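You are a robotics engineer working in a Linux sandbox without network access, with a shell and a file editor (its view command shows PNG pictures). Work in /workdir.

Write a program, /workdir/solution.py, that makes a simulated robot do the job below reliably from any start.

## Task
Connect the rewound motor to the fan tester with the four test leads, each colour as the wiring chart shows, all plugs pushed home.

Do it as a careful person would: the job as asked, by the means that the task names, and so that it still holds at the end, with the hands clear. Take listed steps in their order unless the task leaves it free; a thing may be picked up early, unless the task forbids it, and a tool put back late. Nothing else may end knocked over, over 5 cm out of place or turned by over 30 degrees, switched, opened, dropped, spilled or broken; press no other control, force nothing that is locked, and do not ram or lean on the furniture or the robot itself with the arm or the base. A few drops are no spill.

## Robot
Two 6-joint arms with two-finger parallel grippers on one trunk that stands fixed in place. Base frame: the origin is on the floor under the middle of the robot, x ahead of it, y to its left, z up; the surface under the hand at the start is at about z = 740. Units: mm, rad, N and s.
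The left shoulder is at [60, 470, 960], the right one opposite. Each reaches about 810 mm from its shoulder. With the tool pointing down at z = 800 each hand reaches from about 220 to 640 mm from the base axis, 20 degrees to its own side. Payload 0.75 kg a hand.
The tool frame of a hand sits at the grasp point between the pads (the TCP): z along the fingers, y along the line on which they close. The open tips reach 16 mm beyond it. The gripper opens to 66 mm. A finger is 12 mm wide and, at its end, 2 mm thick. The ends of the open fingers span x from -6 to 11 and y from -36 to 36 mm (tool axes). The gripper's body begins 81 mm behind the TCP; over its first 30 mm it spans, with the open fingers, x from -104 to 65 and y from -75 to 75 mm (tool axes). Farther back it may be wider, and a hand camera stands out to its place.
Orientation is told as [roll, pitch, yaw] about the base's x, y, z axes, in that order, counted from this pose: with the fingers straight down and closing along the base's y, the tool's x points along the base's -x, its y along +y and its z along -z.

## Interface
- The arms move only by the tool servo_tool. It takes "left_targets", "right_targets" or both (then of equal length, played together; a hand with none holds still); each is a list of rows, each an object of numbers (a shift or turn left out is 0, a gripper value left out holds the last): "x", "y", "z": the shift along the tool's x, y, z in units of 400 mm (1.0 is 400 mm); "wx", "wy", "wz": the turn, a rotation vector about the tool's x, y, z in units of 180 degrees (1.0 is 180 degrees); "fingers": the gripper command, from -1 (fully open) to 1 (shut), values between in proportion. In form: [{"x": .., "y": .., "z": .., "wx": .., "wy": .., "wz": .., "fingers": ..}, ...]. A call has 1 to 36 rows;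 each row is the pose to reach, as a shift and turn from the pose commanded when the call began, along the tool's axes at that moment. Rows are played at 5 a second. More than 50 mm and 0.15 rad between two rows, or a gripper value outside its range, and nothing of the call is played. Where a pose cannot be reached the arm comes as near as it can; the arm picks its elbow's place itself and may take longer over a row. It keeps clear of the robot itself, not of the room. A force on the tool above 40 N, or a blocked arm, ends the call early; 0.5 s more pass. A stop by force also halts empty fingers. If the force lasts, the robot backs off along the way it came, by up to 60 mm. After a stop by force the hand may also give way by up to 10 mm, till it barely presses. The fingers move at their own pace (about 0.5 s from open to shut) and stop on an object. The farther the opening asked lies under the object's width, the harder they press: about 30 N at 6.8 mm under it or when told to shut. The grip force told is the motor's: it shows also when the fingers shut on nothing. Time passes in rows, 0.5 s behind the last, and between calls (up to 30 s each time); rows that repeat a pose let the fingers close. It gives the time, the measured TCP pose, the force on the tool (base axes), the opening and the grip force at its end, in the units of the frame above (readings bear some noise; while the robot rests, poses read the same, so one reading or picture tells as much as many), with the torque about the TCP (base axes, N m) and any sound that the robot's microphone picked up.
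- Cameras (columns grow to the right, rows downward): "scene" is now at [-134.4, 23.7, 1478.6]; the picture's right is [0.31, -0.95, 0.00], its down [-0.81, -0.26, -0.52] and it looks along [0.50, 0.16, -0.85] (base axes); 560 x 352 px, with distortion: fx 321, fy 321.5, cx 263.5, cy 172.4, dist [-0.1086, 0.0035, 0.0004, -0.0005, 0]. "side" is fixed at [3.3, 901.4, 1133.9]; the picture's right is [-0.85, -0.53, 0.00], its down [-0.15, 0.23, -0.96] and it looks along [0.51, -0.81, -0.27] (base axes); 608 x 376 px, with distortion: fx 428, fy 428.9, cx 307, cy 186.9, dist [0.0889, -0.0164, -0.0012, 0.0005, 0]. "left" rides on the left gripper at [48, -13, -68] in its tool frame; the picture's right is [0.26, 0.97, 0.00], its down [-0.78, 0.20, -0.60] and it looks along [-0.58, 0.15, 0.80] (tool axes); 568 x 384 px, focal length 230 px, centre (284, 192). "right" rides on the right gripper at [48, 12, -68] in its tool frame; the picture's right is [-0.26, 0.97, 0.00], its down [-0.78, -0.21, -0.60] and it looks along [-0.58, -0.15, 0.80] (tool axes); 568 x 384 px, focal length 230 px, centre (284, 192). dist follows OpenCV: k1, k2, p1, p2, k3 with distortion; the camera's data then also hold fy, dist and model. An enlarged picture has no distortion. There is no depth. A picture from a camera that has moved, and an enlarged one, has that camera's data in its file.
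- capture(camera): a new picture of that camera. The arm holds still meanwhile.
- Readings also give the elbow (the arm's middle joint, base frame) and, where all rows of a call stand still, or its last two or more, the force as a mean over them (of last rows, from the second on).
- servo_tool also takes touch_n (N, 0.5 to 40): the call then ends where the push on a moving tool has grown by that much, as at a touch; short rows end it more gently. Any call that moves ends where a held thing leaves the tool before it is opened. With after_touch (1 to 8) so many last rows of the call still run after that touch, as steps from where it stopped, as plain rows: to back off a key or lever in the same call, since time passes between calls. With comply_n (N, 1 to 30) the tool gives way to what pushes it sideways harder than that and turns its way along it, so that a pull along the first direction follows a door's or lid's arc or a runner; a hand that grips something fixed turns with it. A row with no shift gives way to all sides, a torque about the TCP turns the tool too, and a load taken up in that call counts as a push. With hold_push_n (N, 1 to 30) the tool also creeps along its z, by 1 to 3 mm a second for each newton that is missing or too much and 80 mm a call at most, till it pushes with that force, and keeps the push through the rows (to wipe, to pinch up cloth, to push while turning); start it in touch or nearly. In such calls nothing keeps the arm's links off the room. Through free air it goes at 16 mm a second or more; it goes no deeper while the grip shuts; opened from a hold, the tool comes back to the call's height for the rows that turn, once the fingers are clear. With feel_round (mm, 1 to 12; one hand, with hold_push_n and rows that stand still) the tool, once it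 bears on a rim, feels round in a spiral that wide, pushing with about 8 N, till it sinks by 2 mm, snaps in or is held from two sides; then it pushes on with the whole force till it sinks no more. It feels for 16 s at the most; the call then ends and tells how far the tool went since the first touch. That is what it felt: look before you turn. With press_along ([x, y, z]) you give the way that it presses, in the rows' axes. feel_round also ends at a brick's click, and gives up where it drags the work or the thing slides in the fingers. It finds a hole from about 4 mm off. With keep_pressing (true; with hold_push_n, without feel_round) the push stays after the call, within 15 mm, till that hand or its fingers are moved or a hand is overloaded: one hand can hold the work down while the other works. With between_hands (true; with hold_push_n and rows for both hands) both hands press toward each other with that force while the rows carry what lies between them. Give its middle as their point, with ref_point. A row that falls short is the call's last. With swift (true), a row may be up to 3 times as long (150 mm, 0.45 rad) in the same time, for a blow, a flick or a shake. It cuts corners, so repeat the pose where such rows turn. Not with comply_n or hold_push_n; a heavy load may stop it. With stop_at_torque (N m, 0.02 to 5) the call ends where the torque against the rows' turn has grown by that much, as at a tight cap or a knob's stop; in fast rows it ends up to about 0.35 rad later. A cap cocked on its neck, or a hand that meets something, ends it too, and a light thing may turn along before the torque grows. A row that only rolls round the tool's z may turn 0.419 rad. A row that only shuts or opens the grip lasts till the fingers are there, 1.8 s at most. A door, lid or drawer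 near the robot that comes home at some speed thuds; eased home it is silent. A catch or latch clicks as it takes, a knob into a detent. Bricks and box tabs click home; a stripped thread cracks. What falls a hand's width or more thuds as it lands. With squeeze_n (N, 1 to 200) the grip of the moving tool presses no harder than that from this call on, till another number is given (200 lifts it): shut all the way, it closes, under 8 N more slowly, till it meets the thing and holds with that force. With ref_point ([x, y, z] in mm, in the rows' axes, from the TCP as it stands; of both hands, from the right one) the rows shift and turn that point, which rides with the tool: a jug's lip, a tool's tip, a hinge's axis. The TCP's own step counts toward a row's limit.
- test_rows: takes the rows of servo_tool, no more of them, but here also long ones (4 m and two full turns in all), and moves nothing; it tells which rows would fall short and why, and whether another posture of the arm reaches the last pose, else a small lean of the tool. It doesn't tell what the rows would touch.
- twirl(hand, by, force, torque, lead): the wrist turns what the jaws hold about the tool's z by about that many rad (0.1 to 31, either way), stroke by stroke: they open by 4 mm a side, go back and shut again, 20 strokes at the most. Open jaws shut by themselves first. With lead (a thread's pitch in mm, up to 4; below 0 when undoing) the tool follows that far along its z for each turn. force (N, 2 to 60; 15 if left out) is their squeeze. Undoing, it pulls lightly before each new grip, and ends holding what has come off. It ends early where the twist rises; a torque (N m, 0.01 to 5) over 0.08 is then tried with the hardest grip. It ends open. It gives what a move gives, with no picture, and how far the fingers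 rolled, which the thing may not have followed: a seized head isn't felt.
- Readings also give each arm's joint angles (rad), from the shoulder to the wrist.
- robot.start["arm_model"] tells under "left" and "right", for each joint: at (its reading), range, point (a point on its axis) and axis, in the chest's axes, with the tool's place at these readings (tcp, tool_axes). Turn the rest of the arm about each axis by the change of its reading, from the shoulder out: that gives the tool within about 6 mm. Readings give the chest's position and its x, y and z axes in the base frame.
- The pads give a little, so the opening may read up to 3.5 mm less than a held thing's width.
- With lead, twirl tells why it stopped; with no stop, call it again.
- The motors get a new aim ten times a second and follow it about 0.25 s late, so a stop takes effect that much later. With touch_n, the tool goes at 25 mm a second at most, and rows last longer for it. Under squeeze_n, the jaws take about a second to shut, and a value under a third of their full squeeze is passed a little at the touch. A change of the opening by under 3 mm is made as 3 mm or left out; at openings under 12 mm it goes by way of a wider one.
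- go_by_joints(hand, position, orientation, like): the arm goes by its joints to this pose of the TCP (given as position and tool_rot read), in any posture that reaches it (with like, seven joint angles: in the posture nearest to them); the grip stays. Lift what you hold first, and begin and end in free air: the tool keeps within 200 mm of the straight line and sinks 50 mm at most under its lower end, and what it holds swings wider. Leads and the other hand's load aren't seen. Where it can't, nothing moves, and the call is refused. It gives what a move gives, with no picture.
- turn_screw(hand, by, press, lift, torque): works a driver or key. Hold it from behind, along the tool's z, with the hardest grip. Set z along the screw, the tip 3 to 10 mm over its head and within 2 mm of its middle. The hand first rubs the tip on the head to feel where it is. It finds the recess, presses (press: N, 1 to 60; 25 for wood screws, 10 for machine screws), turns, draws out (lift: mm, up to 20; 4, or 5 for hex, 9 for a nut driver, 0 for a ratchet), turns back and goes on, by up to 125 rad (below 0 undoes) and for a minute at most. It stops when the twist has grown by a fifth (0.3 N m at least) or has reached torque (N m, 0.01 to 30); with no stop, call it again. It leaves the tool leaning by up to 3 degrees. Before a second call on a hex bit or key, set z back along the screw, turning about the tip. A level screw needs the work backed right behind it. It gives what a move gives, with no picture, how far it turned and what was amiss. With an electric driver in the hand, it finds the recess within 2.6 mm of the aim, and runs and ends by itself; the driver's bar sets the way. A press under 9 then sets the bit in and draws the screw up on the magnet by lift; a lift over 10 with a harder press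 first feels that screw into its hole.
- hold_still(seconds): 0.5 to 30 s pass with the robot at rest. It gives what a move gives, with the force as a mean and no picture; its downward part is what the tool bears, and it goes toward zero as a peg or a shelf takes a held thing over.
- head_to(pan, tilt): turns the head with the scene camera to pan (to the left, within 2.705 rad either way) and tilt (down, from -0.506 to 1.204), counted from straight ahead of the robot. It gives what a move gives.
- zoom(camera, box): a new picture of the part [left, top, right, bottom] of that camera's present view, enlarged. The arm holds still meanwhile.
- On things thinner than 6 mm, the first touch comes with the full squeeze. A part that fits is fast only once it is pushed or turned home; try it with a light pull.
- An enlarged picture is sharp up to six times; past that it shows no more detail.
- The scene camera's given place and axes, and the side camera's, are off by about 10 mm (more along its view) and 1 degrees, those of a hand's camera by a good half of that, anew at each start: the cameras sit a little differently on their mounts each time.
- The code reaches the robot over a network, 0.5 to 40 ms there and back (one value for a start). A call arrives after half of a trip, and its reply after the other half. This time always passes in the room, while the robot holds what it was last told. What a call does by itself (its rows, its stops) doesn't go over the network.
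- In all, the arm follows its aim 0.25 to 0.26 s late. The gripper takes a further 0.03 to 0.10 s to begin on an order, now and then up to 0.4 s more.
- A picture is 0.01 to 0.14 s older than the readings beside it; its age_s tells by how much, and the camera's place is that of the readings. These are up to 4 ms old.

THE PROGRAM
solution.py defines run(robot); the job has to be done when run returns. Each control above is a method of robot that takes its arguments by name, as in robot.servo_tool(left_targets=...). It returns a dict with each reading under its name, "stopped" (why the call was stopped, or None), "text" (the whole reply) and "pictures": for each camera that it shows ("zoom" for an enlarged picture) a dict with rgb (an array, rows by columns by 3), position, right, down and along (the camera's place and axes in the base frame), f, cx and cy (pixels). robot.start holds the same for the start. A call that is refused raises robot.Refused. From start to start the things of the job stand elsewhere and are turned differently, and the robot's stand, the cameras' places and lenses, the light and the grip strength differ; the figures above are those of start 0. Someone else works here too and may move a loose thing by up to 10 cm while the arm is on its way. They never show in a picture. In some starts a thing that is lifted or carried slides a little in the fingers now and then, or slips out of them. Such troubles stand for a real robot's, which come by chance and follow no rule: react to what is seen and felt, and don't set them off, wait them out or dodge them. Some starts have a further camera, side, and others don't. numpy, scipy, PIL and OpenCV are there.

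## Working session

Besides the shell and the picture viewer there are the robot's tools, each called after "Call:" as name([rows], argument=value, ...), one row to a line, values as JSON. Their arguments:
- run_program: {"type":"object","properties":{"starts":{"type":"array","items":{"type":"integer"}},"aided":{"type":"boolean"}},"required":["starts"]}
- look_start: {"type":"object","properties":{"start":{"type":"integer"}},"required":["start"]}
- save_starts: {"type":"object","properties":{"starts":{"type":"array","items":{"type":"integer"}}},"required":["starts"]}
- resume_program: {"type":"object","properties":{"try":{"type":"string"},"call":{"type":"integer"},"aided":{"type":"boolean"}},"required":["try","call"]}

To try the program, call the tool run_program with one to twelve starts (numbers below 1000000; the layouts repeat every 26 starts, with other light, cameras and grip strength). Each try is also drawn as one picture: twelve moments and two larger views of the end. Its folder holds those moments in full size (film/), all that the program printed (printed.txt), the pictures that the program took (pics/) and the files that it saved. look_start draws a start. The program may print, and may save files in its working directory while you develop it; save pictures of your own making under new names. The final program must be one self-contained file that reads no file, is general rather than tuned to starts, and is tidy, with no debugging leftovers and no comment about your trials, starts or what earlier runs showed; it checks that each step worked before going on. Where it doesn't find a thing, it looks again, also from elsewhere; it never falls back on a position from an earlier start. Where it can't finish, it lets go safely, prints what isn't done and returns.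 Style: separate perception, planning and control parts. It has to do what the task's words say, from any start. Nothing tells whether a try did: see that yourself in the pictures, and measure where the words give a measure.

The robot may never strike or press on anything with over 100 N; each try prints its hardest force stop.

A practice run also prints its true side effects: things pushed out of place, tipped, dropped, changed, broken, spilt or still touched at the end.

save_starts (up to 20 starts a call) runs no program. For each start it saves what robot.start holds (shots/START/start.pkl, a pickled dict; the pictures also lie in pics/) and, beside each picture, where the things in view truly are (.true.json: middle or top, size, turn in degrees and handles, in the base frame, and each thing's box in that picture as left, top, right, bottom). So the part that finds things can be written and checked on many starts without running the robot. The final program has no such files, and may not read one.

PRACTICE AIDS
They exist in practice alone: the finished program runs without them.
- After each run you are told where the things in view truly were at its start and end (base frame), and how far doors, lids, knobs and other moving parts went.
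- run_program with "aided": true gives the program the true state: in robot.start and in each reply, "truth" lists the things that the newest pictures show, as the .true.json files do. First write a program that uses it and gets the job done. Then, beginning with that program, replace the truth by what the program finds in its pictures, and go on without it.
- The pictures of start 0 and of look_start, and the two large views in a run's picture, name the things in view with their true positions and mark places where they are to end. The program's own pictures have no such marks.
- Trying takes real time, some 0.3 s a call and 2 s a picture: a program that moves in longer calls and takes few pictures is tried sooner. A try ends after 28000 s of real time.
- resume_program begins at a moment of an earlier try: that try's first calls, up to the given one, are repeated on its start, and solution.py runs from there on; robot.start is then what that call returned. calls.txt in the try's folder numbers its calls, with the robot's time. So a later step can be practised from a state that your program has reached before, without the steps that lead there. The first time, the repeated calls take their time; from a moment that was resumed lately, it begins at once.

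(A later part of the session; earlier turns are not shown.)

```bash
cd /workdir/dev; cat src/t_job.py
```

```text
# =================================================================================================
# The job
# =================================================================================================

HEAD_AIMS = ((0.08, 0.8), (0.45, 0.75), (-0.3, 0.75))
PARKING = {side: Pose((320, 540 * sign, 1000), TOOL_DOWN) for side, sign in SIDES.items()}
HAND_STATIONS = (("left", 230, 420), ("left", 230, 200), ("left", 330, 60),
                 ("right", 230, -330), ("right", 230, -120), ("right", 330, -200))
BENCH_MIDDLE, BENCH_EXTENT = (410, 90), (260, 540)
SURE_SCORE, DOUBTFUL_SCORE = 1.08, 0.86
LEAD_REACH, OVER_CORDS = 450.0, BENCH_Z + 135
MOST_ROUNDS, MOST_SETBACKS = 40, 16
MOST_SETBACKS = 9  #DBG


@dataclass
class Task:
    """A loose plug and the socket that it belongs in.

    place is where the search found the plug. sighted tells that a hand's camera has found it
    too, covered that it lay under a cord, and caught which other lead came along with it.
    """
    colour: str
    place: np.ndarray
    plug: Pose
    panel: Panel
    socket: int
    grasp: Grasp = None
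    sighted: bool = False
    covered: bool = False
    caught: str = None


class Job:
    """What is known of the bench, and the steps that connect the leads."""

    def __init__(self, robot):
        robot = Listener(robot)
        self.heard, self.head = robot.heard, Head(robot)
        self.arms = {side: Arm(robot, side) for side in SIDES}
        self.panels, self.sockets, self.edge = {}, {}, None
        self.bench_views, self.failed, self.reseats = [], [], {}

    @property
    def boxes(self):
        return obstacles(self.panels.values())

    def open_panels(self, colour):
        return [panel for panel in self.panels.values() if colour not in panel.plugs.values()]

    def missing(self):
        """The connections that are still to be made, as (colour, instrument)."""
        made = [(colour, panel.name) for panel in self.panels.values()
                for socket, colour in panel.plugs.items() if socket not in panel.proud]
        return [pair for pair in itertools.product(COLOURS, INSTRUMENT_BLOCKS) if pair not in made]

    def run(self):
        """Work on till everything is connected or there were too many setbacks."""
        setbacks = 0
        for _ in range(MOST_ROUNDS):
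            if not self.missing() or setbacks >= MOST_SETBACKS:
                break
            for step in (self.work, self.withdraw, self.inspect):
                try:
                    step()
                except Setback as setback:
                    print(f"Setback: {setback}.")
                    setbacks += 1

    def work(self):
        """Do the next thing. A plug that stands proud goes first, unless it has withstood three tries."""
        if not self.sockets:
            self.get_ready()
            self.find_panels()
            self.calibrate()
            self.read_chart()
        for panel in self.panels.values():
            self.track_panel(panel)
        loose = any(self.open_panels(colour) for colour in COLOURS)
        for panel in self.panels.values():
            for socket in panel.proud:
                if len(self.reseats.setdefault((panel.name, socket), [])) < 3 or not loose:
                    return self.reseat(panel, socket)
        return self.carry_out(self.choose())

    # ---- moving about

    def travel(self, arm, goal, **options):
        arm.go(*plan_route(arm.side, arm.pose, goal, self.boxes), **options)

    def park(self, arm):
        if np.linalg.norm(arm.pose.position - PARKING[arm.side].position) > 40:
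            self.travel(arm, PARKING[arm.side])

    def take_turn(self, side):
        """The arm on this side, with the other one parked."""
        for other in self.arms.values():
            if other.side != side:
                self.park(other)
        return self.arms[side]

    def withdraw(self):
        """Draw both hands back from whatever they are at and up out of the cords, and park them."""
        for arm in self.arms.values():
            if arm.pose.position[2] < BENCH_Z + 90:
                back = arm.pose @ Pose((0, 0, -70))
                arm.play([back, back.shifted((0, 0, max(OVER_CORDS - back.position[2], 0)))], stride=15.0)
            for _ in range(3):
                try:
                    self.park(arm)
                    break
                except Setback:
                    arm.play([arm.pose.shifted((-30, 0, 60))], stride=15.0)

    def get_ready(self):
        """Calibrate each hand's camera over the bare bench, and clear the head's view."""
        for side, arm in self.arms.items():
            for x, y in ((360, 400), (300, 300), (380, 500)):
                self.travel(arm, Pose((x, y * SIDES[side], 950), TOOL_DOWN), opening=WIDE_OPEN)
                if arm.calibrate():
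                    break
            self.park(arm)

    # ---- looking

    def cameras(self):
        """Cameras to search with, one after another; each is brought into place first."""
        self.head.aim(*HEAD_AIMS[0])
        yield self.head
        for side, x, y in HAND_STATIONS:
            self.travel(self.take_turn(side), Pose((x, y, 950), TOOL_DOWN), opening=WIDE_OPEN)
            yield self.arms[side]
        self.park(self.arms[side])
        for aim in HEAD_AIMS[1:]:
            self.head.aim(*aim)
            yield self.head

    def find_panels(self):
        for camera in self.cameras():
            for y in (80, 280, -120):
                view = camera.look(grid((380, 660), (y - 190, y + 190), (SOCKET_Z,)))
                for _, face in find_socket_rows(view, (520, y), (190, 230)):
                    if all(np.linalg.norm(face.position - p.pose.position) > 100 for p in self.panels.values()):
                        close = camera.look(face @ grid((0,), (-120, 120), (-30, 45)))
                        for _, face in find_socket_rows(close, face.position[:2], (40, 130)):
                            panel = describe_panel(close, fit_upright(close, face))
                            self.panels.setdefault(panel.name, panel)
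                            log("panel", panel.name, panel.pose.position, panel.pose.heading / DEG)  #DBG
                if len(self.panels) == 2:
                    return
        raise Setback("the motor's and the tester's sockets were not both found")

    def calibrate(self):
        """Find the joints' offsets and the head's shift, from how each hand sees the panel on its side."""
        sightings = []
        self.adopt(*fit_offsets(sightings))
        for side, panel in zip(SIDES, sorted(self.panels.values(), key=lambda panel: -panel.pose.position[1])):
            self.track_panel(panel)
            arm, by_head = self.take_turn(side), panel.pose.shifted(-self.head.shift)
            for overlook in overlooks(side):
                if risk(side, [panel.pose @ overlook], self.boxes, doubt=20.0) < np.inf:
                    self.travel(arm, panel.pose @ overlook, opening=WIDE_OPEN)
                    if seen := sight_bare_panel(arm, panel):
                        log("GAP", side, fmt(panel.pose.step_to(seen)))  #DBG
                        sightings.append(Sighting(side, arm.reading, by_head, arm.pose.inverse @ seen))
                        self.adopt(*fit_offsets(sightings))
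                    else: log("GAP", side, "not seen")  #DBG
            self.park(arm)
            self.track_panel(panel)
            if np.linalg.norm(panel.pose.position - self.head.shift - by_head.position) > 8:
                raise Setback(f"the {panel.name} was moved while the hand looked at it")

    def adopt(self, offsets, shift):
        """Take on the joints' offsets and the head's shift."""
        log("adopt", offsets["left"] / DEG, offsets["right"] / DEG, shift)  #DBG
        for side, arm in self.arms.items():
            arm.offsets = offsets[side]
        for panel in self.panels.values():
            panel.pose = panel.pose.shifted(shift - self.head.shift)
        self.head.shift = shift

    def read_chart(self):
        middle = np.mean([panel.pose.position for panel in self.panels.values()], 0) + (260, 0, 150)
        for camera in self.cameras():
            bars = find_chart_bars(camera.look(middle + grid((0,), (-450, 450), (-180, 220))), middle)
            if bars:
                view = camera.look(np.concatenate([cube(end, 115) * (0, 1, 1) + (middle[0], 0, 0)
                                                   for bar in bars.values() for end in bar]))
                bars = find_chart_bars(view, middle)
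            if bars:
                sockets = {name: match_words(chart_words(view, bars, end), self.panels[name].words)
                           for end, name in enumerate(("motor", "tester"))}
                log("chart", sockets)  #DBG
                if all(sockets.values()):
                    self.sockets = sockets
                    return
        raise Setback("the wiring chart could not be read")

    def track_panel(self, panel):
        """Look with the head whether an instrument has moved."""
        self.head.aim(*HEAD_AIMS[0])
        panel.pose = follow_panel(self.head.look(panel.pose @ grid((0,), (-200, 200), (-125, 140))), panel)

    def survey_bench(self, camera):
        """Look over the bench anew, with the instruments and the plugs in them left out."""
        tiles = [grid((190, 620), (y - 270, y + 270), (PLUG_Z,)) for y in (320, -130)]
        self.bench_views = [camera.look(tile) for tile in (tiles if camera is self.head else [None])]
        self.edge = self.edge or front_edge(self.bench_views)
        for view, box in itertools.product(self.bench_views, self.boxes[1:]):
            view.hide(np.maximum(box.corners, (-np.inf, -np.inf, BENCH_Z + 22)), 0)

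    def loose_plugs(self, colour, least_score):
        found = [plug for view in self.bench_views for plug in find_plugs(view, colour, BENCH_MIDDLE, BENCH_EXTENT)]
        log("lying", colour, [(s, p.position[:2], p.heading / DEG) for s, p in best_apart(found, 0.8)])  #DBG
        plugs = []
        for score, plug in best_apart(found):
            failures = self.failures(colour, plug.position)
            sighted = any(task.sighted for task in failures)
            if len(failures) < (5 if sighted else 2 if score > SURE_SCORE else 1 if score > least_score else 0):
                plugs.append(plug)
        return plugs

    def check_plugs(self, panel, sockets):
        """Forget those of the sockets' plugs that are not seen standing there, so that they are done again."""
        view = self.head.look(panel.pose @ grid((-120, 0), (-130, 130), (-50, 40)))
        for socket in list(sockets):
            if not shows_plug(view, panel.pose, socket, panel.plugs[socket]):
                del panel.plugs[socket]
                panel.proud.discard(socket)

    def inspect(self):
        """Look at the plugs that stand proud; at all of them once all seems done or one was heard to pop."""
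        thorough = self.heard["pop"] or not self.missing()
        for panel in self.panels.values():
            if thorough or panel.proud:
                self.track_panel(panel)
                self.check_plugs(panel, panel.plugs if thorough else panel.proud)
        self.heard["pop"] = 0

    # ---- choosing

    def failures(self, colour, place):
        """The tasks that came to nothing with a plug of this colour at this place."""
        return [task for task in self.failed if task.colour == colour and np.linalg.norm(task.place - place) < 20]

    def lead_tasks(self, colour, least_score):
        """The loose plugs of a lead with their sockets, each with a rank; the least goes first.

        A plug just towed or a lead just caught goes first. Then come the plugs close before the
        sockets, before other leads hang over them.
        """
        panels = self.open_panels(colour)
        plugs = self.loose_plugs(colour, least_score)[:len(panels)]

        def way(plug, panel):
            return np.linalg.norm(facing(panel.pose, self.sockets[panel.name][colour], 0, 15).position - plug.position)

        def rank(plug, panel):
            dragged = max(max(way(other, panel) for other in plugs) - LEAD_REACH, 0)
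            urgent = any(last.caught == colour or (last.grasp.towing and last.colour == colour and last.panel is panel)
                         for last in self.failed[-1:])
            return (remoteness(plug, self.panels.values()) + dragged - 300 * urgent
                    + 300 * max(len(self.failures(colour, plug.position)) - 2, 0))

        order = min(itertools.permutations(panels), key=lambda order: sum(map(way, plugs, order)))
        return [(rank(plug, panel), Task(colour, plug.position, plug, panel, self.sockets[panel.name][colour]))
                for plug, panel in zip(plugs, order)]

    def plan(self, task):
        """Give the task a grasp. Tells if there is one."""
        failed = [failure.grasp for failure in self.failures(task.colour, task.place)]
        grasp = plan_pickup(task.plug, task.panel.pose, task.socket, self.boxes, failed, task.covered)
        log("CHOICE", task.colour, task.panel.name, 0.0 if grasp else np.inf, grasp and (grasp.side, grasp.tilt / DEG, grasp.roll / DEG, grasp.skew / DEG, grasp.ahead, grasp.towing), "call", CALLS[0])  #DBG
        task.grasp = grasp or task.grasp
        return grasp is not None

    def choose(self):
        """The next task, with its grasp."""
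        for least_score, camera in ((s, camera) for s in (SURE_SCORE, DOUBTFUL_SCORE) for camera in self.cameras()):
            self.survey_bench(camera)
            ranked = [entry for colour in COLOURS if self.open_panels(colour)
                      for entry in self.lead_tasks(colour, least_score)]
            for _, task in sorted(ranked, key=lambda entry: entry[0]):
                if self.plan(task):
                    return task
        self.failed.clear()
        raise Setback("no loose plug was found within reach")

    # ---- connecting

    def reach_for(self, task):
        """Bring a hand over the plug; returns the plug's pose as that hand sees it.

        The grasp is planned anew where the plug proves to lie elsewhere, out of the grasp's reach,
        the other way round or under a cord.
        """
        for _ in range(4):
            arm = self.take_turn(task.grasp.side)
            self.travel(arm, task.grasp.standoff(task.plug), opening=task.grasp.opening)
            seen, covered = sight_plug(arm, task.colour, task.plug)
            task.sighted, gap = True, task.plug.step_to(seen.level)
            log("SEEN", fmt(gap), strain(arm.side, task.grasp.tool(seen)))  #DBG
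            elsewhere = np.linalg.norm(gap[:2]) > 35 or strain(arm.side, task.grasp.tool(seen)) == np.inf
            if not elsewhere and abs(gap[5]) < np.pi / 2 and (task.covered or not covered):
                return seen
            task.plug = level_pose(*(seen if elsewhere else task.plug).position, seen.heading)
            task.covered |= covered
            if not self.plan(task):
                break
        raise Setback(f"the {task.colour} plug can't be taken as it lies")

    def carry_out(self, task):
        """Take the plug and push it home. If it doesn't get into its socket, it is laid on the bench."""
        held = None
        try:
            task.plug = self.reach_for(task)
            arm = self.arms[task.grasp.side]
            held = take_plug(arm, task.colour, task.grasp, task.plug, self.boxes)
            if not task.grasp.towing:
                held, _ = refit_held(arm, task.colour, held)
                self.check_free(arm, task, held)
                self.connect(arm, task, held)
        except Setback as setback:  #DBG
            log("TROUBLE", setback, "call", CALLS[0])  #DBG
            raise  #DBG
        finally:
            if task.socket not in task.panel.plugs:
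                self.failed.append(task)
                self.lay_aside(self.arms[task.grasp.side], task, held or task.grasp.held)

    def check_free(self, arm, task, held):
        """Look that no other lead has come along. A lead is put back for that twice at the most."""
        if sum(failure.colour == task.colour for failure in self.failed if failure.caught) < 2:
            task.caught = lead_caught(arm, task.colour, held, self.edge + 100)
        if task.caught:
            raise Setback(f"the {task.caught} lead came along with the {task.colour} plug")

    def connect(self, arm, task, held):
        if (held.inverse @ FINGERTIPS)[2] > BODY_WIDTH / 2 - 3.5:
            raise Setback(f"the {task.colour} plug is held by too little of it")
        self.track_panel(task.panel)
        approach = choose_approach(arm, task.colour, held, task.panel.pose, task.socket, self.boxes)
        self.travel(arm, lookout(arm.side, task.panel.pose, task.socket, approach.roll), stride=25.0)
        Insertion(arm, task.colour, held, task.panel, task.socket, approach).insert(self.boxes)

    def reseat(self, panel, socket):
        """Take a plug that stands proud anew, and push it home."""
        colour, tried = panel.plugs[socket], self.reseats[panel.name, socket]
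        log("RESEAT", colour, panel.name, "call", CALLS[0])  #DBG
        boxes = obstacles(self.panels.values(), (panel.name, socket))
        cost, (grasp, approach) = plan_regrasp(panel.pose, socket, boxes, tried)
        tried.append(grasp)
        if cost < np.inf:
            arm = self.take_turn(grasp.side)
            self.travel(arm, lookout(arm.side, panel.pose, socket, approach.roll), opening=SOCKET_OPENING + 6)
            Insertion(arm, colour, grasp.held, panel, socket, approach).reseat()
        if socket in panel.proud:
            raise Setback(f"the {colour} plug still stands proud of the {panel.name}")

    def layover(self, arm, task, held):
        """Where to lay a held plug: on a free part of the bench, or else where it was, but off the edge.

        With another lead caught on it, it is not carried anywhere else.
        """
        plains = plain_grasps(task.panel.pose, task.socket, self.boxes)
        place = not task.caught and plan_layover(arm.side, arm.pose, held, plains, self.boxes, self.edge,
                                                 clutter_gauge(self.bench_views, task.colour))
        return place or task.plug.level.shifted((max(self.edge + 40 - task.plug.position[0], 0), 0, 0))

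    def lay_aside(self, arm, task, held):
        """Lay the plug down, if the hand holds it."""
        try:
            if arm.holding:
                place = self.layover(arm, task, held)
                log("lay aside", place and (place.position, place.heading / DEG))  #DBG
                self.travel(arm, place.shifted((0, 0, 50)) @ held.inverse, stride=25.0)
                arm.settle(place.shifted((0, 0, 28)) @ held.inverse, 3.0)
        finally:
            let_go(arm, held)


def run(robot):
    job = Job(robot)
    job.run()
    for colour, name in job.missing():
        print(f"Not done: the {colour} lead is not plugged into the {name}.")
    if not job.missing():
        print("All eight plugs are home, as the wiring chart shows.")
```

```bash
cd /workdir/dev; cat src/m_arm.py src/p_skills.py
```

```text
# =================================================================================================
# Control: cameras and arms
# =================================================================================================

class Setback(Exception):
    """A step did not work out."""


class Listener:
    """Passes calls on to the robot, and counts how often a plug is heard to snap home or to pop out."""

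    def __init__(self, robot):
        self.robot, self.start, self.heard = robot, robot.start, {"snap": 0, "pop": 0}

    def __getattr__(self, control):
        def call(**arguments):
            try:
                reply = getattr(self.robot, control)(**arguments)
            except self.robot.Refused as refusal:
                raise Setback(f"{control} was refused: {refusal}") from refusal
            for line, sound in itertools.product(reply["text"].splitlines(), self.heard):
                self.heard[sound] += line.startswith("heard") and sound in line
            trace(control, reply)  #DBG
            return reply
        return call


def cube(centre, half):
    return centre + grid(*[(-half, half)] * 3)


def zoom_on(robot, name, present, points):
    """An enlarged picture of the part of a camera's present view that holds the points."""
    pixels = np.clip(present.project(points), 0, present.size)
    low, high = pixels.min(0), pixels.max(0)
    extent = present.size * np.clip(((high - low) / present.size).max(), 1 / 6, 1.0)
    corner = np.clip((low + high - extent) / 2, 0, present.size - extent)
    return robot.zoom(camera=name, box=[int(v) for v in np.r_[corner, corner + extent]])["pictures"]["zoom"]


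class Head:
    """The head with the scene camera. Things truly lie by the shift from where it sees them."""

    def __init__(self, robot):
        self.robot, self.angles, self.present, self.shift = robot, None, None, np.zeros(3)

    def aim(self, pan, tilt):
        if self.angles != (pan, tilt):
            self.robot.head_to(pan=pan, tilt=tilt)
            self.angles, self.present = (pan, tilt), View(self.robot.capture(camera="scene")["pictures"]["scene"])

    def look(self, points):
        """A view enlarged about the points."""
        picture = zoom_on(self.robot, "scene", self.present, points - self.shift)
        return View(picture, View(picture).camera.shifted(self.shift))


class Arm:
    """One arm with its gripper and camera. Every move is counted from the measured pose.

    The joints truly stand a few degrees from their readings, by the offsets.
    """

    def __init__(self, robot, side):
        self.robot, self.side, self.offsets = robot, side, np.zeros(6)
        self.read(robot.start)
        self.lens = robot.start["pictures"][side]
        self.mount = self.reading.inverse @ View(self.lens).camera

    @property
    def pose(self):
        return offset_pose(self.side, self.reading, self.offsets)

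    def read(self, reply):
        axes = Rotation.from_euler("xyz", reply[f"{self.side}_tool_rot"]).as_matrix() @ TOOL_DOWN
        self.reading = Pose(reply[f"{self.side}_position"], axes)
        self.opening = reply[f"{self.side}_grip_width"]
        self.holding = self.opening > 1.0 and reply[f"{self.side}_grip_force"] > 5
        self.force = np.array(reply[f"{self.side}_contact_force"], float)

    def calibrate(self):
        """Find where the hand's camera truly sits, from the open fingers. Tells if that worked."""
        picture = self.robot.capture(camera=self.side)["pictures"][self.side]
        mount, share = calibrate_hand_camera(picture, self.mount, self.opening)
        log("calibrate", self.side, share)  #DBG
        if share > 0.6:
            self.mount = mount
        return share > 0.75

    def look(self, points=None):
        """A view from the hand's camera: all of it, or enlarged about the points."""
        if points is None:
            picture = self.robot.capture(camera=self.side)["pictures"][self.side]
        else:
            picture = zoom_on(self.robot, self.side, View(self.lens, self.pose @ self.mount), points)
        return View(picture, self.pose @ self.mount, self.pose, self.opening)

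    def play(self, poses, opening=None, stride=40.0, **options):
        """Pass through the poses in rows no longer than the stride. Returns why it stopped, or None.

        Rows are shorter where the arm is nearly straight, since a fast elbow reads as a force there.
        """
        poses = [offset_pose(self.side, pose, -self.offsets) for pose in poses]
        while poses:
            rows, last = [], self.reading
            while poses and len(rows) < 36:
                step = last.step_to(poses[0])
                bend = abs(joint_angles(self.side, poses[0])[2] - joint_angles(self.side, last)[2])
                parts = np.ceil(max(np.linalg.norm(step[:3]) / stride, np.linalg.norm(step[3:]) / 0.13, bend / 0.1))
                last = last.stepped(step / parts) if parts > 1 else poses.pop(0)
                row = self.reading.step_to(last) / np.repeat((400, np.pi), 3)
                rows.append(dict(zip(("x", "y", "z", "wx", "wy", "wz"), row.tolist())))
                if opening is not None:
                    rows[-1]["fingers"] = float(np.clip(1 - opening / 33, -1, 1))
            reply = self.robot.servo_tool(**{f"{self.side}_targets": rows}, **options)
            self.read(reply)
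            if reply["stopped"] or (poses and np.linalg.norm(self.reading.step_to(last)[:3]) > 60):
                return reply["stopped"] or "the arm fell short"
        return None

    def go(self, *poses, **options):
        """Pass through the poses in free air."""
        stopped = self.play(poses, **options)
        if stopped:
            raise Setback(f"the {self.side} arm was stopped: {stopped}")

    def settle(self, goal, tolerance, tries=3):
        """Go to a near pose, and nudge the soft joints on till the readings agree with it."""
        for _ in range(tries):
            step = self.pose.step_to(goal)
            if np.linalg.norm(step[:3]) < tolerance and np.linalg.norm(step[3:]) < 0.02:
                break
            self.go(goal, stride=15.0)

    def grip(self, opening, **options):
        return self.play([self.pose] * 4, opening, **options)

    def edge_to(self, goal, onward, point, tolerance, tries=6):
        """Go to a near pose so that every joint comes in from the side that a move onward needs.

        The joints' friction then holds them all back alike each time, and they go on without slack.
        It is done again till a point of the tool is on its line onward within the tolerance. A miss
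        that is left after two tries is half chance, so only half of it is made up for.
        """
        for attempt in range(tries):
            aim = goal if attempt < 2 else goal.stepped(goal.step_to(self.pose) / 2)
            joints = joint_angles(self.side, aim)
            lead = wrapped(joint_angles(self.side, aim.shifted(4 * onward)) - joints)
            run_up = lead + np.where(lead < 0, -1, 1) * JOINT_SLACK
            self.go(*[arm_frames(self.side, joints - part * run_up)[2] for part in (1, 1, 0.5, 0.15, 0)])
            log("  edge", self.pose @ point - goal @ point, goal.step_to(self.pose)[3:] / DEG)  #DBG
            if np.linalg.norm(np.cross(self.pose @ point - goal @ point, onward)) < tolerance:
                break

    def land(self, goal, heights):
        """Come down through these heights over a pose, till the fingers bear lightly on something."""
        free = self.force[2]
        for height in heights:
            stopped = self.play([goal.shifted((0, 0, height))], stride=4.0, touch_n=15)
            log("  land", height, self.pose.position - goal.position, self.force[2] - free, bool(stopped))  #DBG
            if stopped or self.force[2] - free > 6:
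                break
        if self.force[2] - free > 12:
            self.play([self.pose.shifted(-2 * DOWN)])


class Push:
    """A push along a line through a point, from the hand's present pose.

    The joints are soft, so their aims are set ahead by as much as the wanted force bends them,
    and by their friction where they turn back. The readings err, so a point that is held fast
    seems to move as the hand rolls about it; sway holds by how much to a radian, as last felt.
    """

    def __init__(self, arm, direction, point):
        self.arm, self.direction, self.start, self.aim = arm, direction, arm.pose, arm.pose
        self.point, self.roll = arm.pose.inverse @ point, 0.0
        self.joints = joint_angles(arm.side, arm.pose)
        self.lead = self.ways = self.ways_to(arm.pose.shifted(4 * direction))
        self.sway, self.strokes = np.zeros(3), []

    @property
    def shift(self):
        return self.arm.pose @ self.point - self.start @ self.point

    @property
    def travel(self):
        return (self.shift - self.roll * self.sway) @ self.direction

    def ways_to(self, place):
        return np.sign(wrapped(joint_angles(self.arm.side, place) - self.joints))

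    def apply(self, force, travel, roll=None):
        """Push with this force from so far along the line, and so far rolled about it.

        Returns why the arm was stopped, or None.
        """
        arm, pivot, roll = self.arm, Pose(self.start @ self.point), self.roll if roll is None else roll
        step = np.r_[travel * self.direction + roll * self.sway, roll * self.direction]
        place = pivot.stepped(step) @ pivot.inverse @ self.start
        if roll != self.roll:
            self.ways = self.ways_to(place)
        self.joints, self.roll = joint_angles(arm.side, place), roll
        wrench = force * np.r_[self.direction, np.cross(place.axes @ self.point, self.direction)]
        ahead = jacobian(arm.side, place).T @ wrench / JOINT_STIFFNESS + JOINT_FRICTION * (self.ways - self.lead)
        aim = arm_frames(arm.side, self.joints + ahead)[2]
        change, self.aim = self.aim.inverse @ aim, aim
        return arm.play([arm.pose @ change])

    def stroke(self, force, roll):
        """Roll over to this angle while pushing, and feel the sway. Returns why the arm was stopped, or None."""
        self.strokes = self.strokes or [np.r_[self.roll, self.shift]]
        stopped = self.apply(force, self.travel, roll)
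        self.strokes.append(np.r_[roll, self.shift])
        if len(self.strokes) > 2:
            zigzag = np.diff(self.strokes[-3:], 2, axis=0)[0]
            self.sway = np.clip(zigzag[1:] / zigzag[0], -35, 35)
        return stopped

# =================================================================================================
# Control: taking a plug and putting it into a socket
# =================================================================================================

def holds_plug(arm):
    return BODY_WIDTH - 4 < arm.opening < BODY_WIDTH + 1.5


def sight_plug(arm, colour, expected):
    """The plug near its expected pose as the hand's camera sees it, and whether a cord lies over it."""
    view = arm.look(cube(expected.position, 75))
    found = find_plugs(view, colour, expected.position[:2], (100, 100))
    log("sight", [(s, p.position - expected.position, wrapped(p.heading - expected.heading) / DEG) for s, p in found])  #DBG
    for score, plug in found:
        askew = wrapped(2 * (plug.heading - expected.heading)) / 2
        if np.linalg.norm(plug.position - expected.position) < (85 if score > 1.0 else 40) and abs(askew) < 25 * DEG:
            guess = level_pose(*plug.position, expected.heading + askew)
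            plug, view = refit_plug(arm, colour, guess, rough=True)
            if plug is not guess:
                if lies_reversed(view, colour, plug):
                    plug = plug @ Pose(axes=turn("z", np.pi))
                return plug, lead_across(view, colour, plug) is not None
    raise Setback(f"the {colour} plug is not where it was seen")


def refit_plug(arm, colour, plug, rough=False):
    """The lying plug's pose from a close look, and that view. The pose stays if the look tells nothing."""
    spread = (10, 10, 8, 0.05, 0.05, 0.2) if rough else (4, 4, 3, 0.05, 0.05, 0.05)
    for reach, window in ((15, 32), (36, 52)) if rough else ((15, 22),):
        view = arm.look(cube(plug.position, window))
        fit = fit_lying_plug(view, colour, plug, spread, reach)
        log("refit", fit.pose.position, Rotation.from_matrix(fit.pose.axes).as_euler("ZXY") / DEG, fit.share, fit.count)  #DBG
        dbg(view, "plug", plugpts(view, fit.pose))  #DBG
        if fit.share > 0.55 and fit.count > 30:
            return fit.pose, view
    return plug, view


def get_astride(arm, colour, grasp, plug):
    """From above, lower the open fingers to the bench at both sides of the plug.

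    Where they land on something, such as another lead, they try a little farther along. Returns
    about the pose that the plug will have in the tool frame.
    """
    for shift, highest in ((0, 4), (3, 4), (-2, 4)) if grasp.by_pin else ((0, 4), (-7, 5), (6, 6.5)):
        trial = replace(grasp, ahead=grasp.ahead + shift)
        arm.settle(trial.tool(plug, 28), 3.0, 2)
        plug, _ = refit_plug(arm, colour, plug)
        arm.edge_to(trial.tool(plug, 17), DOWN, FINGERTIPS, 1.5, 3)
        arm.land(trial.tool(plug), np.arange(4.5, -5, -1.5))
        plug, _ = refit_plug(arm, colour, plug)
        along, aside, above = (arm.pose @ FINGERTIPS - trial.tool(plug) @ FINGERTIPS) @ plug.level.axes
        log("astride", along, aside, above, arm.force)  #DBG
        if abs(along) < (3.5 if grasp.by_pin else 6) and abs(aside) < 6 and above < highest:
            return trial.held @ Pose((-along, 0, -above))
        arm.go(arm.pose.shifted((0, 0, 36)), stride=10.0)
    raise Setback(f"the fingers did not get astride the {colour} plug")


def take_plug(arm, colour, grasp, plug, boxes):
    """From the grasp's standoff, pick the sighted plug up. Returns about its pose in the tool frame."""
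    arm.settle(grasp.tool(plug, 55), 4.0, 2)
    plug, view = refit_plug(arm, colour, plug, rough=True)
    if lies_reversed(view, colour, plug):
        raise Setback(f"the {colour} plug lies the other way round")
    if abs(plug_roll(plug)) > 15 * DEG and not grasp.by_pin:
        cost, suited = plan_grasp(grasp.squared, plug, boxes)
        log("ROLLED", plug_roll(plug) / DEG, cost, suited and suited.roll / DEG)  #DBG
        if cost < np.inf:
            grasp = suited
            arm.go(grasp.tool(plug, 55), opening=grasp.opening)
            plug, _ = refit_plug(arm, colour, plug, rough=True)
    held = get_astride(arm, colour, grasp, plug)
    arm.play([arm.pose.shifted(grasp.sinkage * DOWN)] * 4, 0.0, squeeze_n=10)
    log("soft width", arm.opening, arm.force)  #DBG
    arm.play([arm.pose.shifted((0, 0, 3 * ramp(arm.force[2], 18, 25)))] * 4, 0.0, squeeze_n=200)
    log("width", arm.opening, arm.force)  #DBG
    if not (arm.holding and 0.7 * grasp.width - 2 < arm.opening < 1.2 * grasp.width):
        arm.grip(grasp.opening)
        raise Setback(f"the fingers did not close on the {colour} plug alone")
    arm.go(*plan_lift(grasp, arm.pose, plug, boxes), stride=12.0)
    return held


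def let_go(arm, held):
    """Lower the plug, if the hand holds it, till it rests on the bench, and open the fingers."""
    if arm.holding:
        resting = arm.pose.shifted(((arm.pose @ held).position[2] - PLUG_Z) * DOWN)
        if not arm.play([resting.shifted((0, 0, 14))], stride=8.0, touch_n=15):
            arm.land(resting, np.arange(8, -25, -2.5))
    if arm.opening < SOCKET_OPENING - 3:
        arm.play([arm.pose.shifted(-3 * DOWN)] * 4, SOCKET_OPENING)


def refit_held(arm, colour, held):
    """The held plug's pose in the tool frame from a close look, and that view."""
    view = arm.look(cube(arm.pose @ held @ (8, 0, 0), 16))
    fit = fit_held_plug(view, colour, held)
    log("held", fmt(held.step_to(fit.pose)), "abs", fmt(Grasp("left", 20 * DEG).held.step_to(fit.pose)), fit.share, fit.count)  #DBG
    dbg(view, "held", plugpts(view, arm.pose @ fit.pose))  #DBG
    if not holds_plug(arm) or fit.count < 20 or fit.share < 0.5 or fit.pose.axes[2, 0] > np.sin(43 * DEG):
        raise Setback(f"the {colour} plug does not sit well in the fingers")
    return fit.pose, view


def lead_caught(arm, colour, held, free_x):
    """The colour of another lead that has come along over the held plug or pinched beside it, or None.

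    One that merely lies on the bench behind the plug has moved on after a step aside, toward this x.
    """
    plug = arm.pose @ held
    first, aside = arm.look(cube(plug @ (-6, 0, 0), 24)), plug.level.axes[:, 1]
    caught = lead_across(first, colour, plug)
    if not caught and lead_beside([first], colour, held):
        arm.go(arm.pose.shifted(20 * (np.sign(aside[0] * (free_x - plug.position[0])) * aside - DOWN)), stride=15.0)
        log("second look")  #DBG
        caught = lead_beside([first, arm.look(cube(arm.pose @ held @ (-6, 0, 0), 24))], colour, held)
    return caught


def refit_standing(arm, colour, plug):
    """The pose of a plug in its socket from a close look. It keeps the axes given."""
    view = arm.look(cube(plug.position, 26))
    fit = fit_lying_plug(view, colour, plug, (10, 10, 10, 0.4, 0.05, 0.05))
    log("standing fit", fit.pose.position, Rotation.from_matrix(fit.pose.axes).as_euler("ZYX") / DEG, fit.share, fit.count)  #DBG
    dbg(view, "plug", plugpts(view, fit.pose))  #DBG
    if fit.share < 0.45:
        raise Setback(f"the {colour} plug is not seen in its socket")
    return Pose(fit.pose.position, plug.axes)


def sight_bare_panel(arm, panel):
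    """A panel's pose as the empty hand sees it from an overlook, or None if its words are not read."""
    face = panel.pose
    for doubt in (45, 5):
        view = arm.look(face @ grid((-doubt, doubt), (-110 - doubt, 110 + doubt), (-20, 40)))
        face, _, read = locate_sockets(view, panel, face)
    return face if read else None


def choose_approach(arm, colour, held, face, socket, boxes):
    """The approach for a plug as it sits in the fingers, unless it had better be taken anew."""
    cost, approach = plan_insertion(arm.side, held, face, socket, boxes)
    log("insertion", cost, approach and (approach.wriggle / DEG, approach.roll / DEG))  #DBG
    if cost >= LAYOVER_COST:
        raise Setback(f"the {colour} plug has to be taken anew to reach its socket")
    return approach


class Insertion:
    """Brings a held plug from the lookout into its socket.

    face is the panel's pose as this hand sees it, which is some millimetres from the head's.
    """

    def __init__(self, arm, colour, held, panel, socket, approach):
        self.arm, self.colour, self.held = arm, colour, held
        self.panel, self.socket, self.approach = panel, socket, approach
        self.face, self.bias, self.snaps = panel.pose, np.array(SIGHT_BIAS), arm.robot.heard["snap"]

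    @property
    def snapped(self):
        return self.arm.robot.heard["snap"] > self.snaps

    @property
    def inward(self):
        return self.face.axes[:, 0]

    @property
    def tip(self):
        """The pin's tip from the middle of the hole's mouth, in the panel's axes."""
        seen = self.face.inverse @ self.arm.pose @ self.held @ (PIN_TIP, 0, 0)
        return seen + self.bias - (0, SOCKET_Y[self.socket], 0)

    def tool_at(self, gap):
        return facing(self.face @ Pose(-self.bias), self.socket, self.approach.roll, gap) @ self.held.inverse

    def start_push(self):
        """A push into the panel at the pin's tip or, once that is inside, at the hole's mouth."""
        return Push(self.arm, self.inward, self.arm.pose @ self.held @ (PIN_TIP - max(self.tip[0], 0), 0, 0))

    def insert(self, boxes):
        """Put the held plug into the socket, push it home and let go. If it turns in the fingers, plan anew."""
        planned_for = self.held
        self.sight_panel()
        self.come_near()
        for _ in range(8):
            if np.linalg.norm(planned_for.step_to(self.held)[3:]) > 4 * DEG:
                planned_for = self.held
                self.approach = choose_approach(self.arm, self.colour, self.held, self.face, self.socket, boxes)
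            if self.line_up():
                push = self.start_push()
                if self.enter(push):
                    self.panel.plugs[self.socket] = self.colour
                    self.panel.proud.add(self.socket)
                    return self.seat(push)
                try:
                    self.learn_from_miss()
                finally:
                    push.apply(0, push.travel - 6)
        raise Setback(f"the {self.colour} plug's pin did not find its hole")

    def reseat(self):
        """With open fingers, take hold of the plug that stands proud in the socket, push it home and let go."""
        self.sight_panel()
        plug = facing(self.face, self.socket, self.approach.roll, -PROUD_DEPTH)
        for above in (45, 18):
            self.arm.settle(plug.shifted((0, 0, above)) @ self.held.inverse, 2.0)
            plug = refit_standing(self.arm, self.colour, plug)
        self.arm.edge_to(plug.shifted((0, 0, 14)) @ self.held.inverse, DOWN, FINGERTIPS, 1.5, 3)
        self.arm.go(plug @ self.held.inverse, stride=4.0)
        self.arm.grip(0.0)
        self.seat(self.start_push())

    def seat(self, push):
        """Press the plug home and let go."""
        try:
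            if self.arm.holding:
                self.press(push)
        finally:
            self.arm.grip(SOCKET_OPENING)
            if self.snapped:
                self.panel.proud.discard(self.socket)

    def sight_panel(self):
        """Find the row of sockets, looking again from higher up while its words are hidden."""
        for shift in ((0, 0, 35), (0, -45 * SIDES[self.arm.side], 0), None):
            view = self.arm.look(self.face @ grid((-15, 15), (-125, 125), (-30, 45)))
            hide_plug(view, self.arm.pose @ self.held)
            face, likeness, read = locate_sockets(view, self.panel, self.face)
            if read or (not shift and likeness > 0.8):
                log("twist", fmt(self.face.step_to(face)))  #DBG
                self.face = face
                return
            if shift:
                self.arm.go(self.arm.pose.shifted(self.face.axes @ shift), stride=15.0)
        raise Setback(f"the {self.panel.name}'s sockets are not where they were seen")

    def measure(self):
        """Look at the plug and the sockets anew. Tells if enough of the sockets was seen.

        A single ring tells little of its distance, so the fit keeps close to the pose known so far.
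        """
        wide = self.arm.look(self.face @ grid((0,), (-85, 85), (-15, 15)))
        self.held, close = refit_held(self.arm, self.colour, self.held)
        for view in (wide, close):
            hide_plug(view, self.arm.pose @ self.held)
            hide_standing_plugs(view, self.face, self.panel.plugs.keys() - {self.socket})
        shifts = sorted(grid(*[(0, 7, -7, 14, -14)] * 2, (0,)), key=np.linalg.norm)
        fit = best_fit((fit_sockets([close, wide], self.face @ Pose(shift), (1, 1, 1, 0.01, 0.01, 0.01),
                                    (6, 4, 2, 1, 1), self.face) for shift in shifts), 0.6)
        dbg(close, "near", ringpts(fit.pose) + plugpts(close, self.arm.pose @ self.held)); dbg(wide, "wide", ringpts(fit.pose))  #DBG
        log("measure", fmt(self.face.step_to(fit.pose)), fit.share, fit.count)  #DBG
        seen = fit.share > 0.35 and fit.count >= 15
        if seen:
            self.face = fit.pose
        log("  tip", self.tip)  #DBG
        return seen

    def leeway(self):
        """The extra gap to keep while the hand has still to turn, since the readings' error changes with that."""
        return max(45 * np.linalg.norm(self.arm.pose.step_to(self.tool_at(0))[3:]) - 4, 0)

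    def come_near(self):
        """Come down before the socket and find it again, stepping aside where a finger hides it."""
        gap = 15 + self.leeway()
        for aside in (0, 8, 14):
            shift = -aside * SIDES[self.arm.side] * self.face.axes[:, 1]
            self.arm.settle(self.tool_at(gap).shifted(shift), 4.0, 2)
            if self.measure():
                return
        raise Setback(f"the {self.panel.name}'s sockets are out of sight")

    def line_up(self):
        """Bring the pin just before the hole. Tells if it is seen there."""
        self.arm.edge_to(self.tool_at(5 + self.leeway()), self.inward, self.held @ (PIN_TIP, 0, 0), 0.6)
        self.measure()
        return np.linalg.norm(self.tip[1:]) < 1.0 and self.tip[0] > -9

    def enter(self, push):
        """Ease the pin in, with little force if it misses. Tells if it went in."""
        gap = -self.tip[0]
        for depth in (-1.0, 1.5, 3.5, 5.5, 7.0):
            stopped = push.apply(0.6 * max(depth, 0), gap + depth)
            log("  enter", depth, self.tip, self.arm.force @ self.face.axes)  #DBG
            if stopped or (depth > 2 and self.tip[0] < depth - 2.8):
                break
        log("entered?", self.tip, self.arm.force @ self.face.axes)  #DBG
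        return self.tip[0] > 3.0

    def learn_from_miss(self):
        """A pin that stands on the face shows how deep the camera misjudges it."""
        self.measure()
        if abs(self.tip[0]) < 3:
            sight = self.held @ (PIN_TIP, 0, 0) - self.arm.mount.position
            sight = self.arm.pose.axes @ sight @ self.face.axes
            self.bias -= 0.5 * sight * (self.tip[0] - 0.5) / sight[0]
        log("MISSED, bias", self.bias, self.tip)  #DBG

    def press(self, push):
        """Push while rolling the plug to and fro till it snaps home, and let the arm go slack again.

        The rolling frees the pin of its friction, so that it creeps in under less force than would
        slide the instrument. The force is only raised as far as that creeping needs.
        """
        farthest = push.travel + np.clip(PIN_LENGTH - self.tip[0], 5, PIN_LENGTH) + 14
        force, pace, travels = 3.0, 0.3 + 2.4 * self.approach.wriggle, [push.travel] * 2
        for stroke in range(70):
            part = min((stroke + 1) / 4, 1)
            stopped = push.stroke(part * force, part * self.approach.wriggle * (-1) ** stroke)
            travels.append(push.travel)
            log("  press", force, push.travel, push.sway @ self.face.axes * 0.42, self.arm.force @ self.face.axes)  #DBG
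            if stopped or self.snapped or push.travel > farthest:
                break
            force = np.clip(force + np.clip(pace - (travels[-1] - travels[-3]) / 2, -0.5, 0.4), 3, 20)
        log("PUSH", self.panel.name, self.socket, self.arm.side, "snap", int(self.snapped), "F", force, "strokes", stroke + 1, "travel", push.travel - travels[0])  #DBG
        if not stopped:
            if not self.snapped:
                push.stroke(3, 0.0)
            push.apply(0, push.travel - 0.3 * force)
        log("  slack", self.tip, self.arm.force @ self.face.axes)  #DBG
```

```bash
cd /workdir/dev; cat corpus.py t51.py e22.py pic.py mont.py resume.sh summ.py; ls /workdir /workdir/shots | head -100
```

```text
"""Pairs the overlays of old runs with their pictures: corpus.pkl holds (run, kind, pic file, side, mount, log context)."""
import glob,re,pickle,sys,os,json,cv2,numpy as np
import sol; from sol import *
from io_ import loadf
sol.log=lambda *a:None
def small(f): return cv2.resize(cv2.imread(f),(36,24),interpolation=cv2.INTER_AREA).astype(np.float32)
def build(d):
    pics=sorted(glob.glob(d+'/pics/*_zoom.png'),key=lambda f:int(os.path.basename(f).split('_')[0])); S=np.array([small(f) for f in pics])
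    mounts={}
    for side in SIDES:
        first=loadf(glob.glob(d+f'/pics/000_{side}.png')[0]) if glob.glob(d+f'/pics/000_{side}.png') else None
        f=[f for f in sorted(glob.glob(d+f'/pics/*_{side}.png')) if '/000_' not in f][0]
        s=1 if side=='left' else -1
        from io_ import start
        st=start(0); rd=Pose(st[side+'_position'],Rotation.from_euler('xyz',st[side+'_tool_rot']).as_matrix()@TOOL_DOWN)
        n=int(d.split('start')[-1])
        if os.path.exists(f'/workdir/shots/{n}'):
            st=start(n); rd=Pose(st[side+'_position'],Rotation.from_euler('xyz',st[side+'_tool_rot']).as_matrix()@TOOL_DOWN)
        stated=rd.inverse@View(st['pictures'][side]).camera
        p=loadf(f); m,share=calibrate_hand_camera(p,View(p).camera@stated.inverse,66.0); mounts[side]=(stated,m)
    out=[]; lines=open(d+'/log.txt').read().splitlines(); ctx={}; last=0
    for i,l in enumerate(lines):
        if l.startswith('panel'): w=re.findall(r'-?\d+\.?\d*',l); ctx[l.split()[1]]=[float(x) for x in w[1:5]]
        if l.startswith('CHOICE'): ctx['choice']=l; ctx['nth']=0
        if l.startswith('held'): ctx['held']=l
        m=re.match(r'\s+(d\d+_(plug|high))',l)
        if m and 'choice' in ctx:
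            e=np.abs(S-small(f'{d}/{m.group(1)}.jpg')).mean((1,2,3)); e[:last]=999; k=e.argmin(); last=k
            side='left' if 'left' in ctx['choice'] else 'right'
            out.append(dict(ctx,run=d,kind=m.group(2),overlay=f'{d}/{m.group(1)}.jpg',pic=pics[k],err=e[k],side=side,mounts=mounts[side],before=lines[i-1],after=lines[i+1] if i+1<len(lines) else ''))
            ctx['nth']+=1
    return out
def view_of(c,opening):
    p=loadf(c['pic']); stated,m=c['mounts']; tool=View(p).camera@stated.inverse
    return View(p,tool@m,tool,opening)
if __name__=='__main__':
    C=pickle.load(open('corpus.pkl','rb')) if os.path.exists('corpus.pkl') else []
    for a in sys.argv[1:]:
        for d in sorted(glob.glob(f'/workdir/runs/{a}*')): C=[c for c in C if c['run']!=d]+build(d); print(d,len(C),max(c['err'] for c in C))
    pickle.dump(C,open('corpus.pkl','wb'))
import cv2,numpy as np,json,glob
from sol import *
from mont import mont
def load(f):
    pic=json.load(open(f[:-4]+'.json')); pic['rgb']=cv2.imread(f)[...,::-1]; return View(pic)
ims=[]
for n,c,(u,w) in ((147,'blue',(226/500,155/338)),(143,'red',(300/500,182/312)),(143,'yellow',(262/500,254/312))):
    v=load(f'/workdir/runs/075_start13009/pics/{n}_zoom.png'); L=against_wood(v); H,W=L.shape[:2]
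    x,y=int(u*W),int(w*H); print(v.rgb[y,x],v.rgb[y-30,x-30],np.round(L[y,x],2).tolist(), 'red,blue',L[y,x,0]-L[y,x,1],L[y,x,2]-L[y,x,1])
    ims+= [np.uint8(v.rgb[...,::-1])]+[np.uint8(np.dstack([m]*3)*255) for m in (colour_mask(v,c),colour_mask(v,'wood'))]
mont(ims,'v/a.jpg',3,(500,340))
def run(robot):
    job=resumed(robot); arm=job.arms['left']
    held,_=refit_held(arm,'black',Grasp('left',20*DEG).held)
    print(arm.opening, lead_caught(arm,'black',held,330))
import glob,re
def pic(run,call):
    """file of the last picture taken up to this call"""
    d=f'/workdir/runs/{run}'; n=0
    for l in open(d+'/calls.txt'):
        w=l.split()
        if w and w[0].isdigit() and int(w[0])<=call and w[-1] in('zoom','capture'): n+=1
    f=sorted((x for x in glob.glob(d+'/pics/*') if not x.endswith('json') and not x.split('/')[-1].startswith('000')),key=lambda x:int(x.split('/')[-1].split('_')[0]))
    return f[n-1]
import sys, cv2, numpy as np, glob, os
def mont(files,out,cols=3,size=(568,384),flip=False):
    ims=[]
    for f in files:
        im=cv2.imread(f) if isinstance(f,str) else f
        if flip: im=im[::-1,::-1].copy()
        s=min(size[0]/im.shape[1],size[1]/im.shape[0])
        if abs(s-1)>0.03 or s<1: im=cv2.resize(im,(int(im.shape[1]*s),int(im.shape[0]*s)),interpolation=cv2.INTER_AREA)
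        c=np.zeros((size[1],size[0],3),np.uint8); c[:im.shape[0],:im.shape[1]]=im[:size[1],:size[0]]
        if isinstance(f,str): cv2.putText(c,os.path.basename(f)[:-4],(3,size[1]-6),0,0.5,(0,255,255),1)
        ims.append(c)
    while len(ims)%cols: ims.append(np.zeros_like(ims[0]))
    cv2.imwrite(out,np.vstack([np.hstack(ims[i:i+cols]) for i in range(0,len(ims),cols)]))
if __name__=='__main__':
    run=sys.argv[1]; nums=sys.argv[2].split(',')
    d=glob.glob(f'/workdir/runs/{run}*')[0]
    files=[]
    for n in nums: files+=sorted(glob.glob(f'{d}/pics/{int(n):03d}_*.png'))
    cols=int(sys.argv[3]) if len(sys.argv)>3 else 3
    sc=float(sys.argv[4]) if len(sys.argv)>4 else 1
    mont(files,'/workdir/dev/v/m.png',cols,(int(568*sc),int(384*sc)))
#!/bin/bash
# resume.sh state.pkl [extra.py]: a build that takes up a saved job state
cd /workdir/dev; python3 - "$1" > e_state.py <<'P'
import sys,base64
print("import base64\nSTATE=_pk.loads(base64.b64decode(%r))"%base64.b64encode(open(sys.argv[1],'rb').read()).decode())
print("""def resumed(robot):
    job=Job(Again(robot)); _restore(job,STATE); return job
def run(robot):
    job=resumed(robot); job.run(); print('missing',job.missing())""")
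P
./build.sh ehead.py e_state.py $2
import sys,re,glob
for d in sorted(sum((glob.glob(f'/workdir/runs/{a}*') for a in sys.argv[1:]),[]),key=lambda d:(d.split('_start')[0],int(d.split('start')[-1]))):
    print('==',d.split('/')[-1]); row=[]; ent=[]; held=''
    for l in open(d+'/log.txt'):
        n=[float(x) for x in re.findall(r'-?\d+\.?\d*',l)]
        if l.startswith('CHOICE'):
            if row: print(' ',*row)
            w=l.split(); row=[w[1][:3]+'/'+w[2][0], (w[4][1]+' t%.0f r%.0f s%.0f'%tuple(n[1:4])+(' TOW%.0f'%n[4] if 'True' in l else '') if 'inf' not in l else 'inf'),'@'+w[-1]]
        if l.startswith('RESEAT'): print(' ',*row); row=[l.strip()]
        if l.startswith('astride'): row.append('a(%.0f %.0f %.0f)'%tuple(n[:3])); ent=[]
        if l.startswith('insertion'): row.append('i%.0f/%.0f'%(n[-1],n[-2]) if len(n)>2 else 'iNone')
        if l.startswith('held'): held='z%.0f p%.0f'%(n[8],n[10])
        if l.startswith('lookout') and held: row.append(held); held=''
        if l.startswith('  tip'): last=n
        if l.startswith('  edge'): ent.append(1)
        if l.startswith('entered'): row.append('e%d(%.1f %.1f)>(%.1f %.1f %.1f)'%(len(ent),last[1],last[2],*n[:3])); ent=[]
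        if l.startswith('PUSH'): row.append(('SNAP' if n[1] else 'NO')+' F%.0f n%.0f d%.0f'%tuple(n[2:5]))
        if l.startswith('soft width'): row.append('sw%.0f'%n[0])
        if l.startswith('width'): row.append('w%.0f'%n[0])
        if l.startswith('ROLLED') or l.startswith('lay aside'): row.append(l.strip())
        if l.startswith('   stopped'): row.append('[STOP '+l.split(':')[2][1:34]+' '+l.split()[-1]+']')
        if l.startswith('   heard') and 'snap' not in l: row.append('['+l.strip()+']')
        if l.startswith('PRINT'): row.append('<<'+l[6:90].strip()+'>>')
    print(' ',*row)
/workdir:
dev
pics
runs
shots
solution.py
start0

/workdir/shots:
0
1
10
11
12
13
14
15
16
17
18
19
2
3
4
5
6
7
8
9
```

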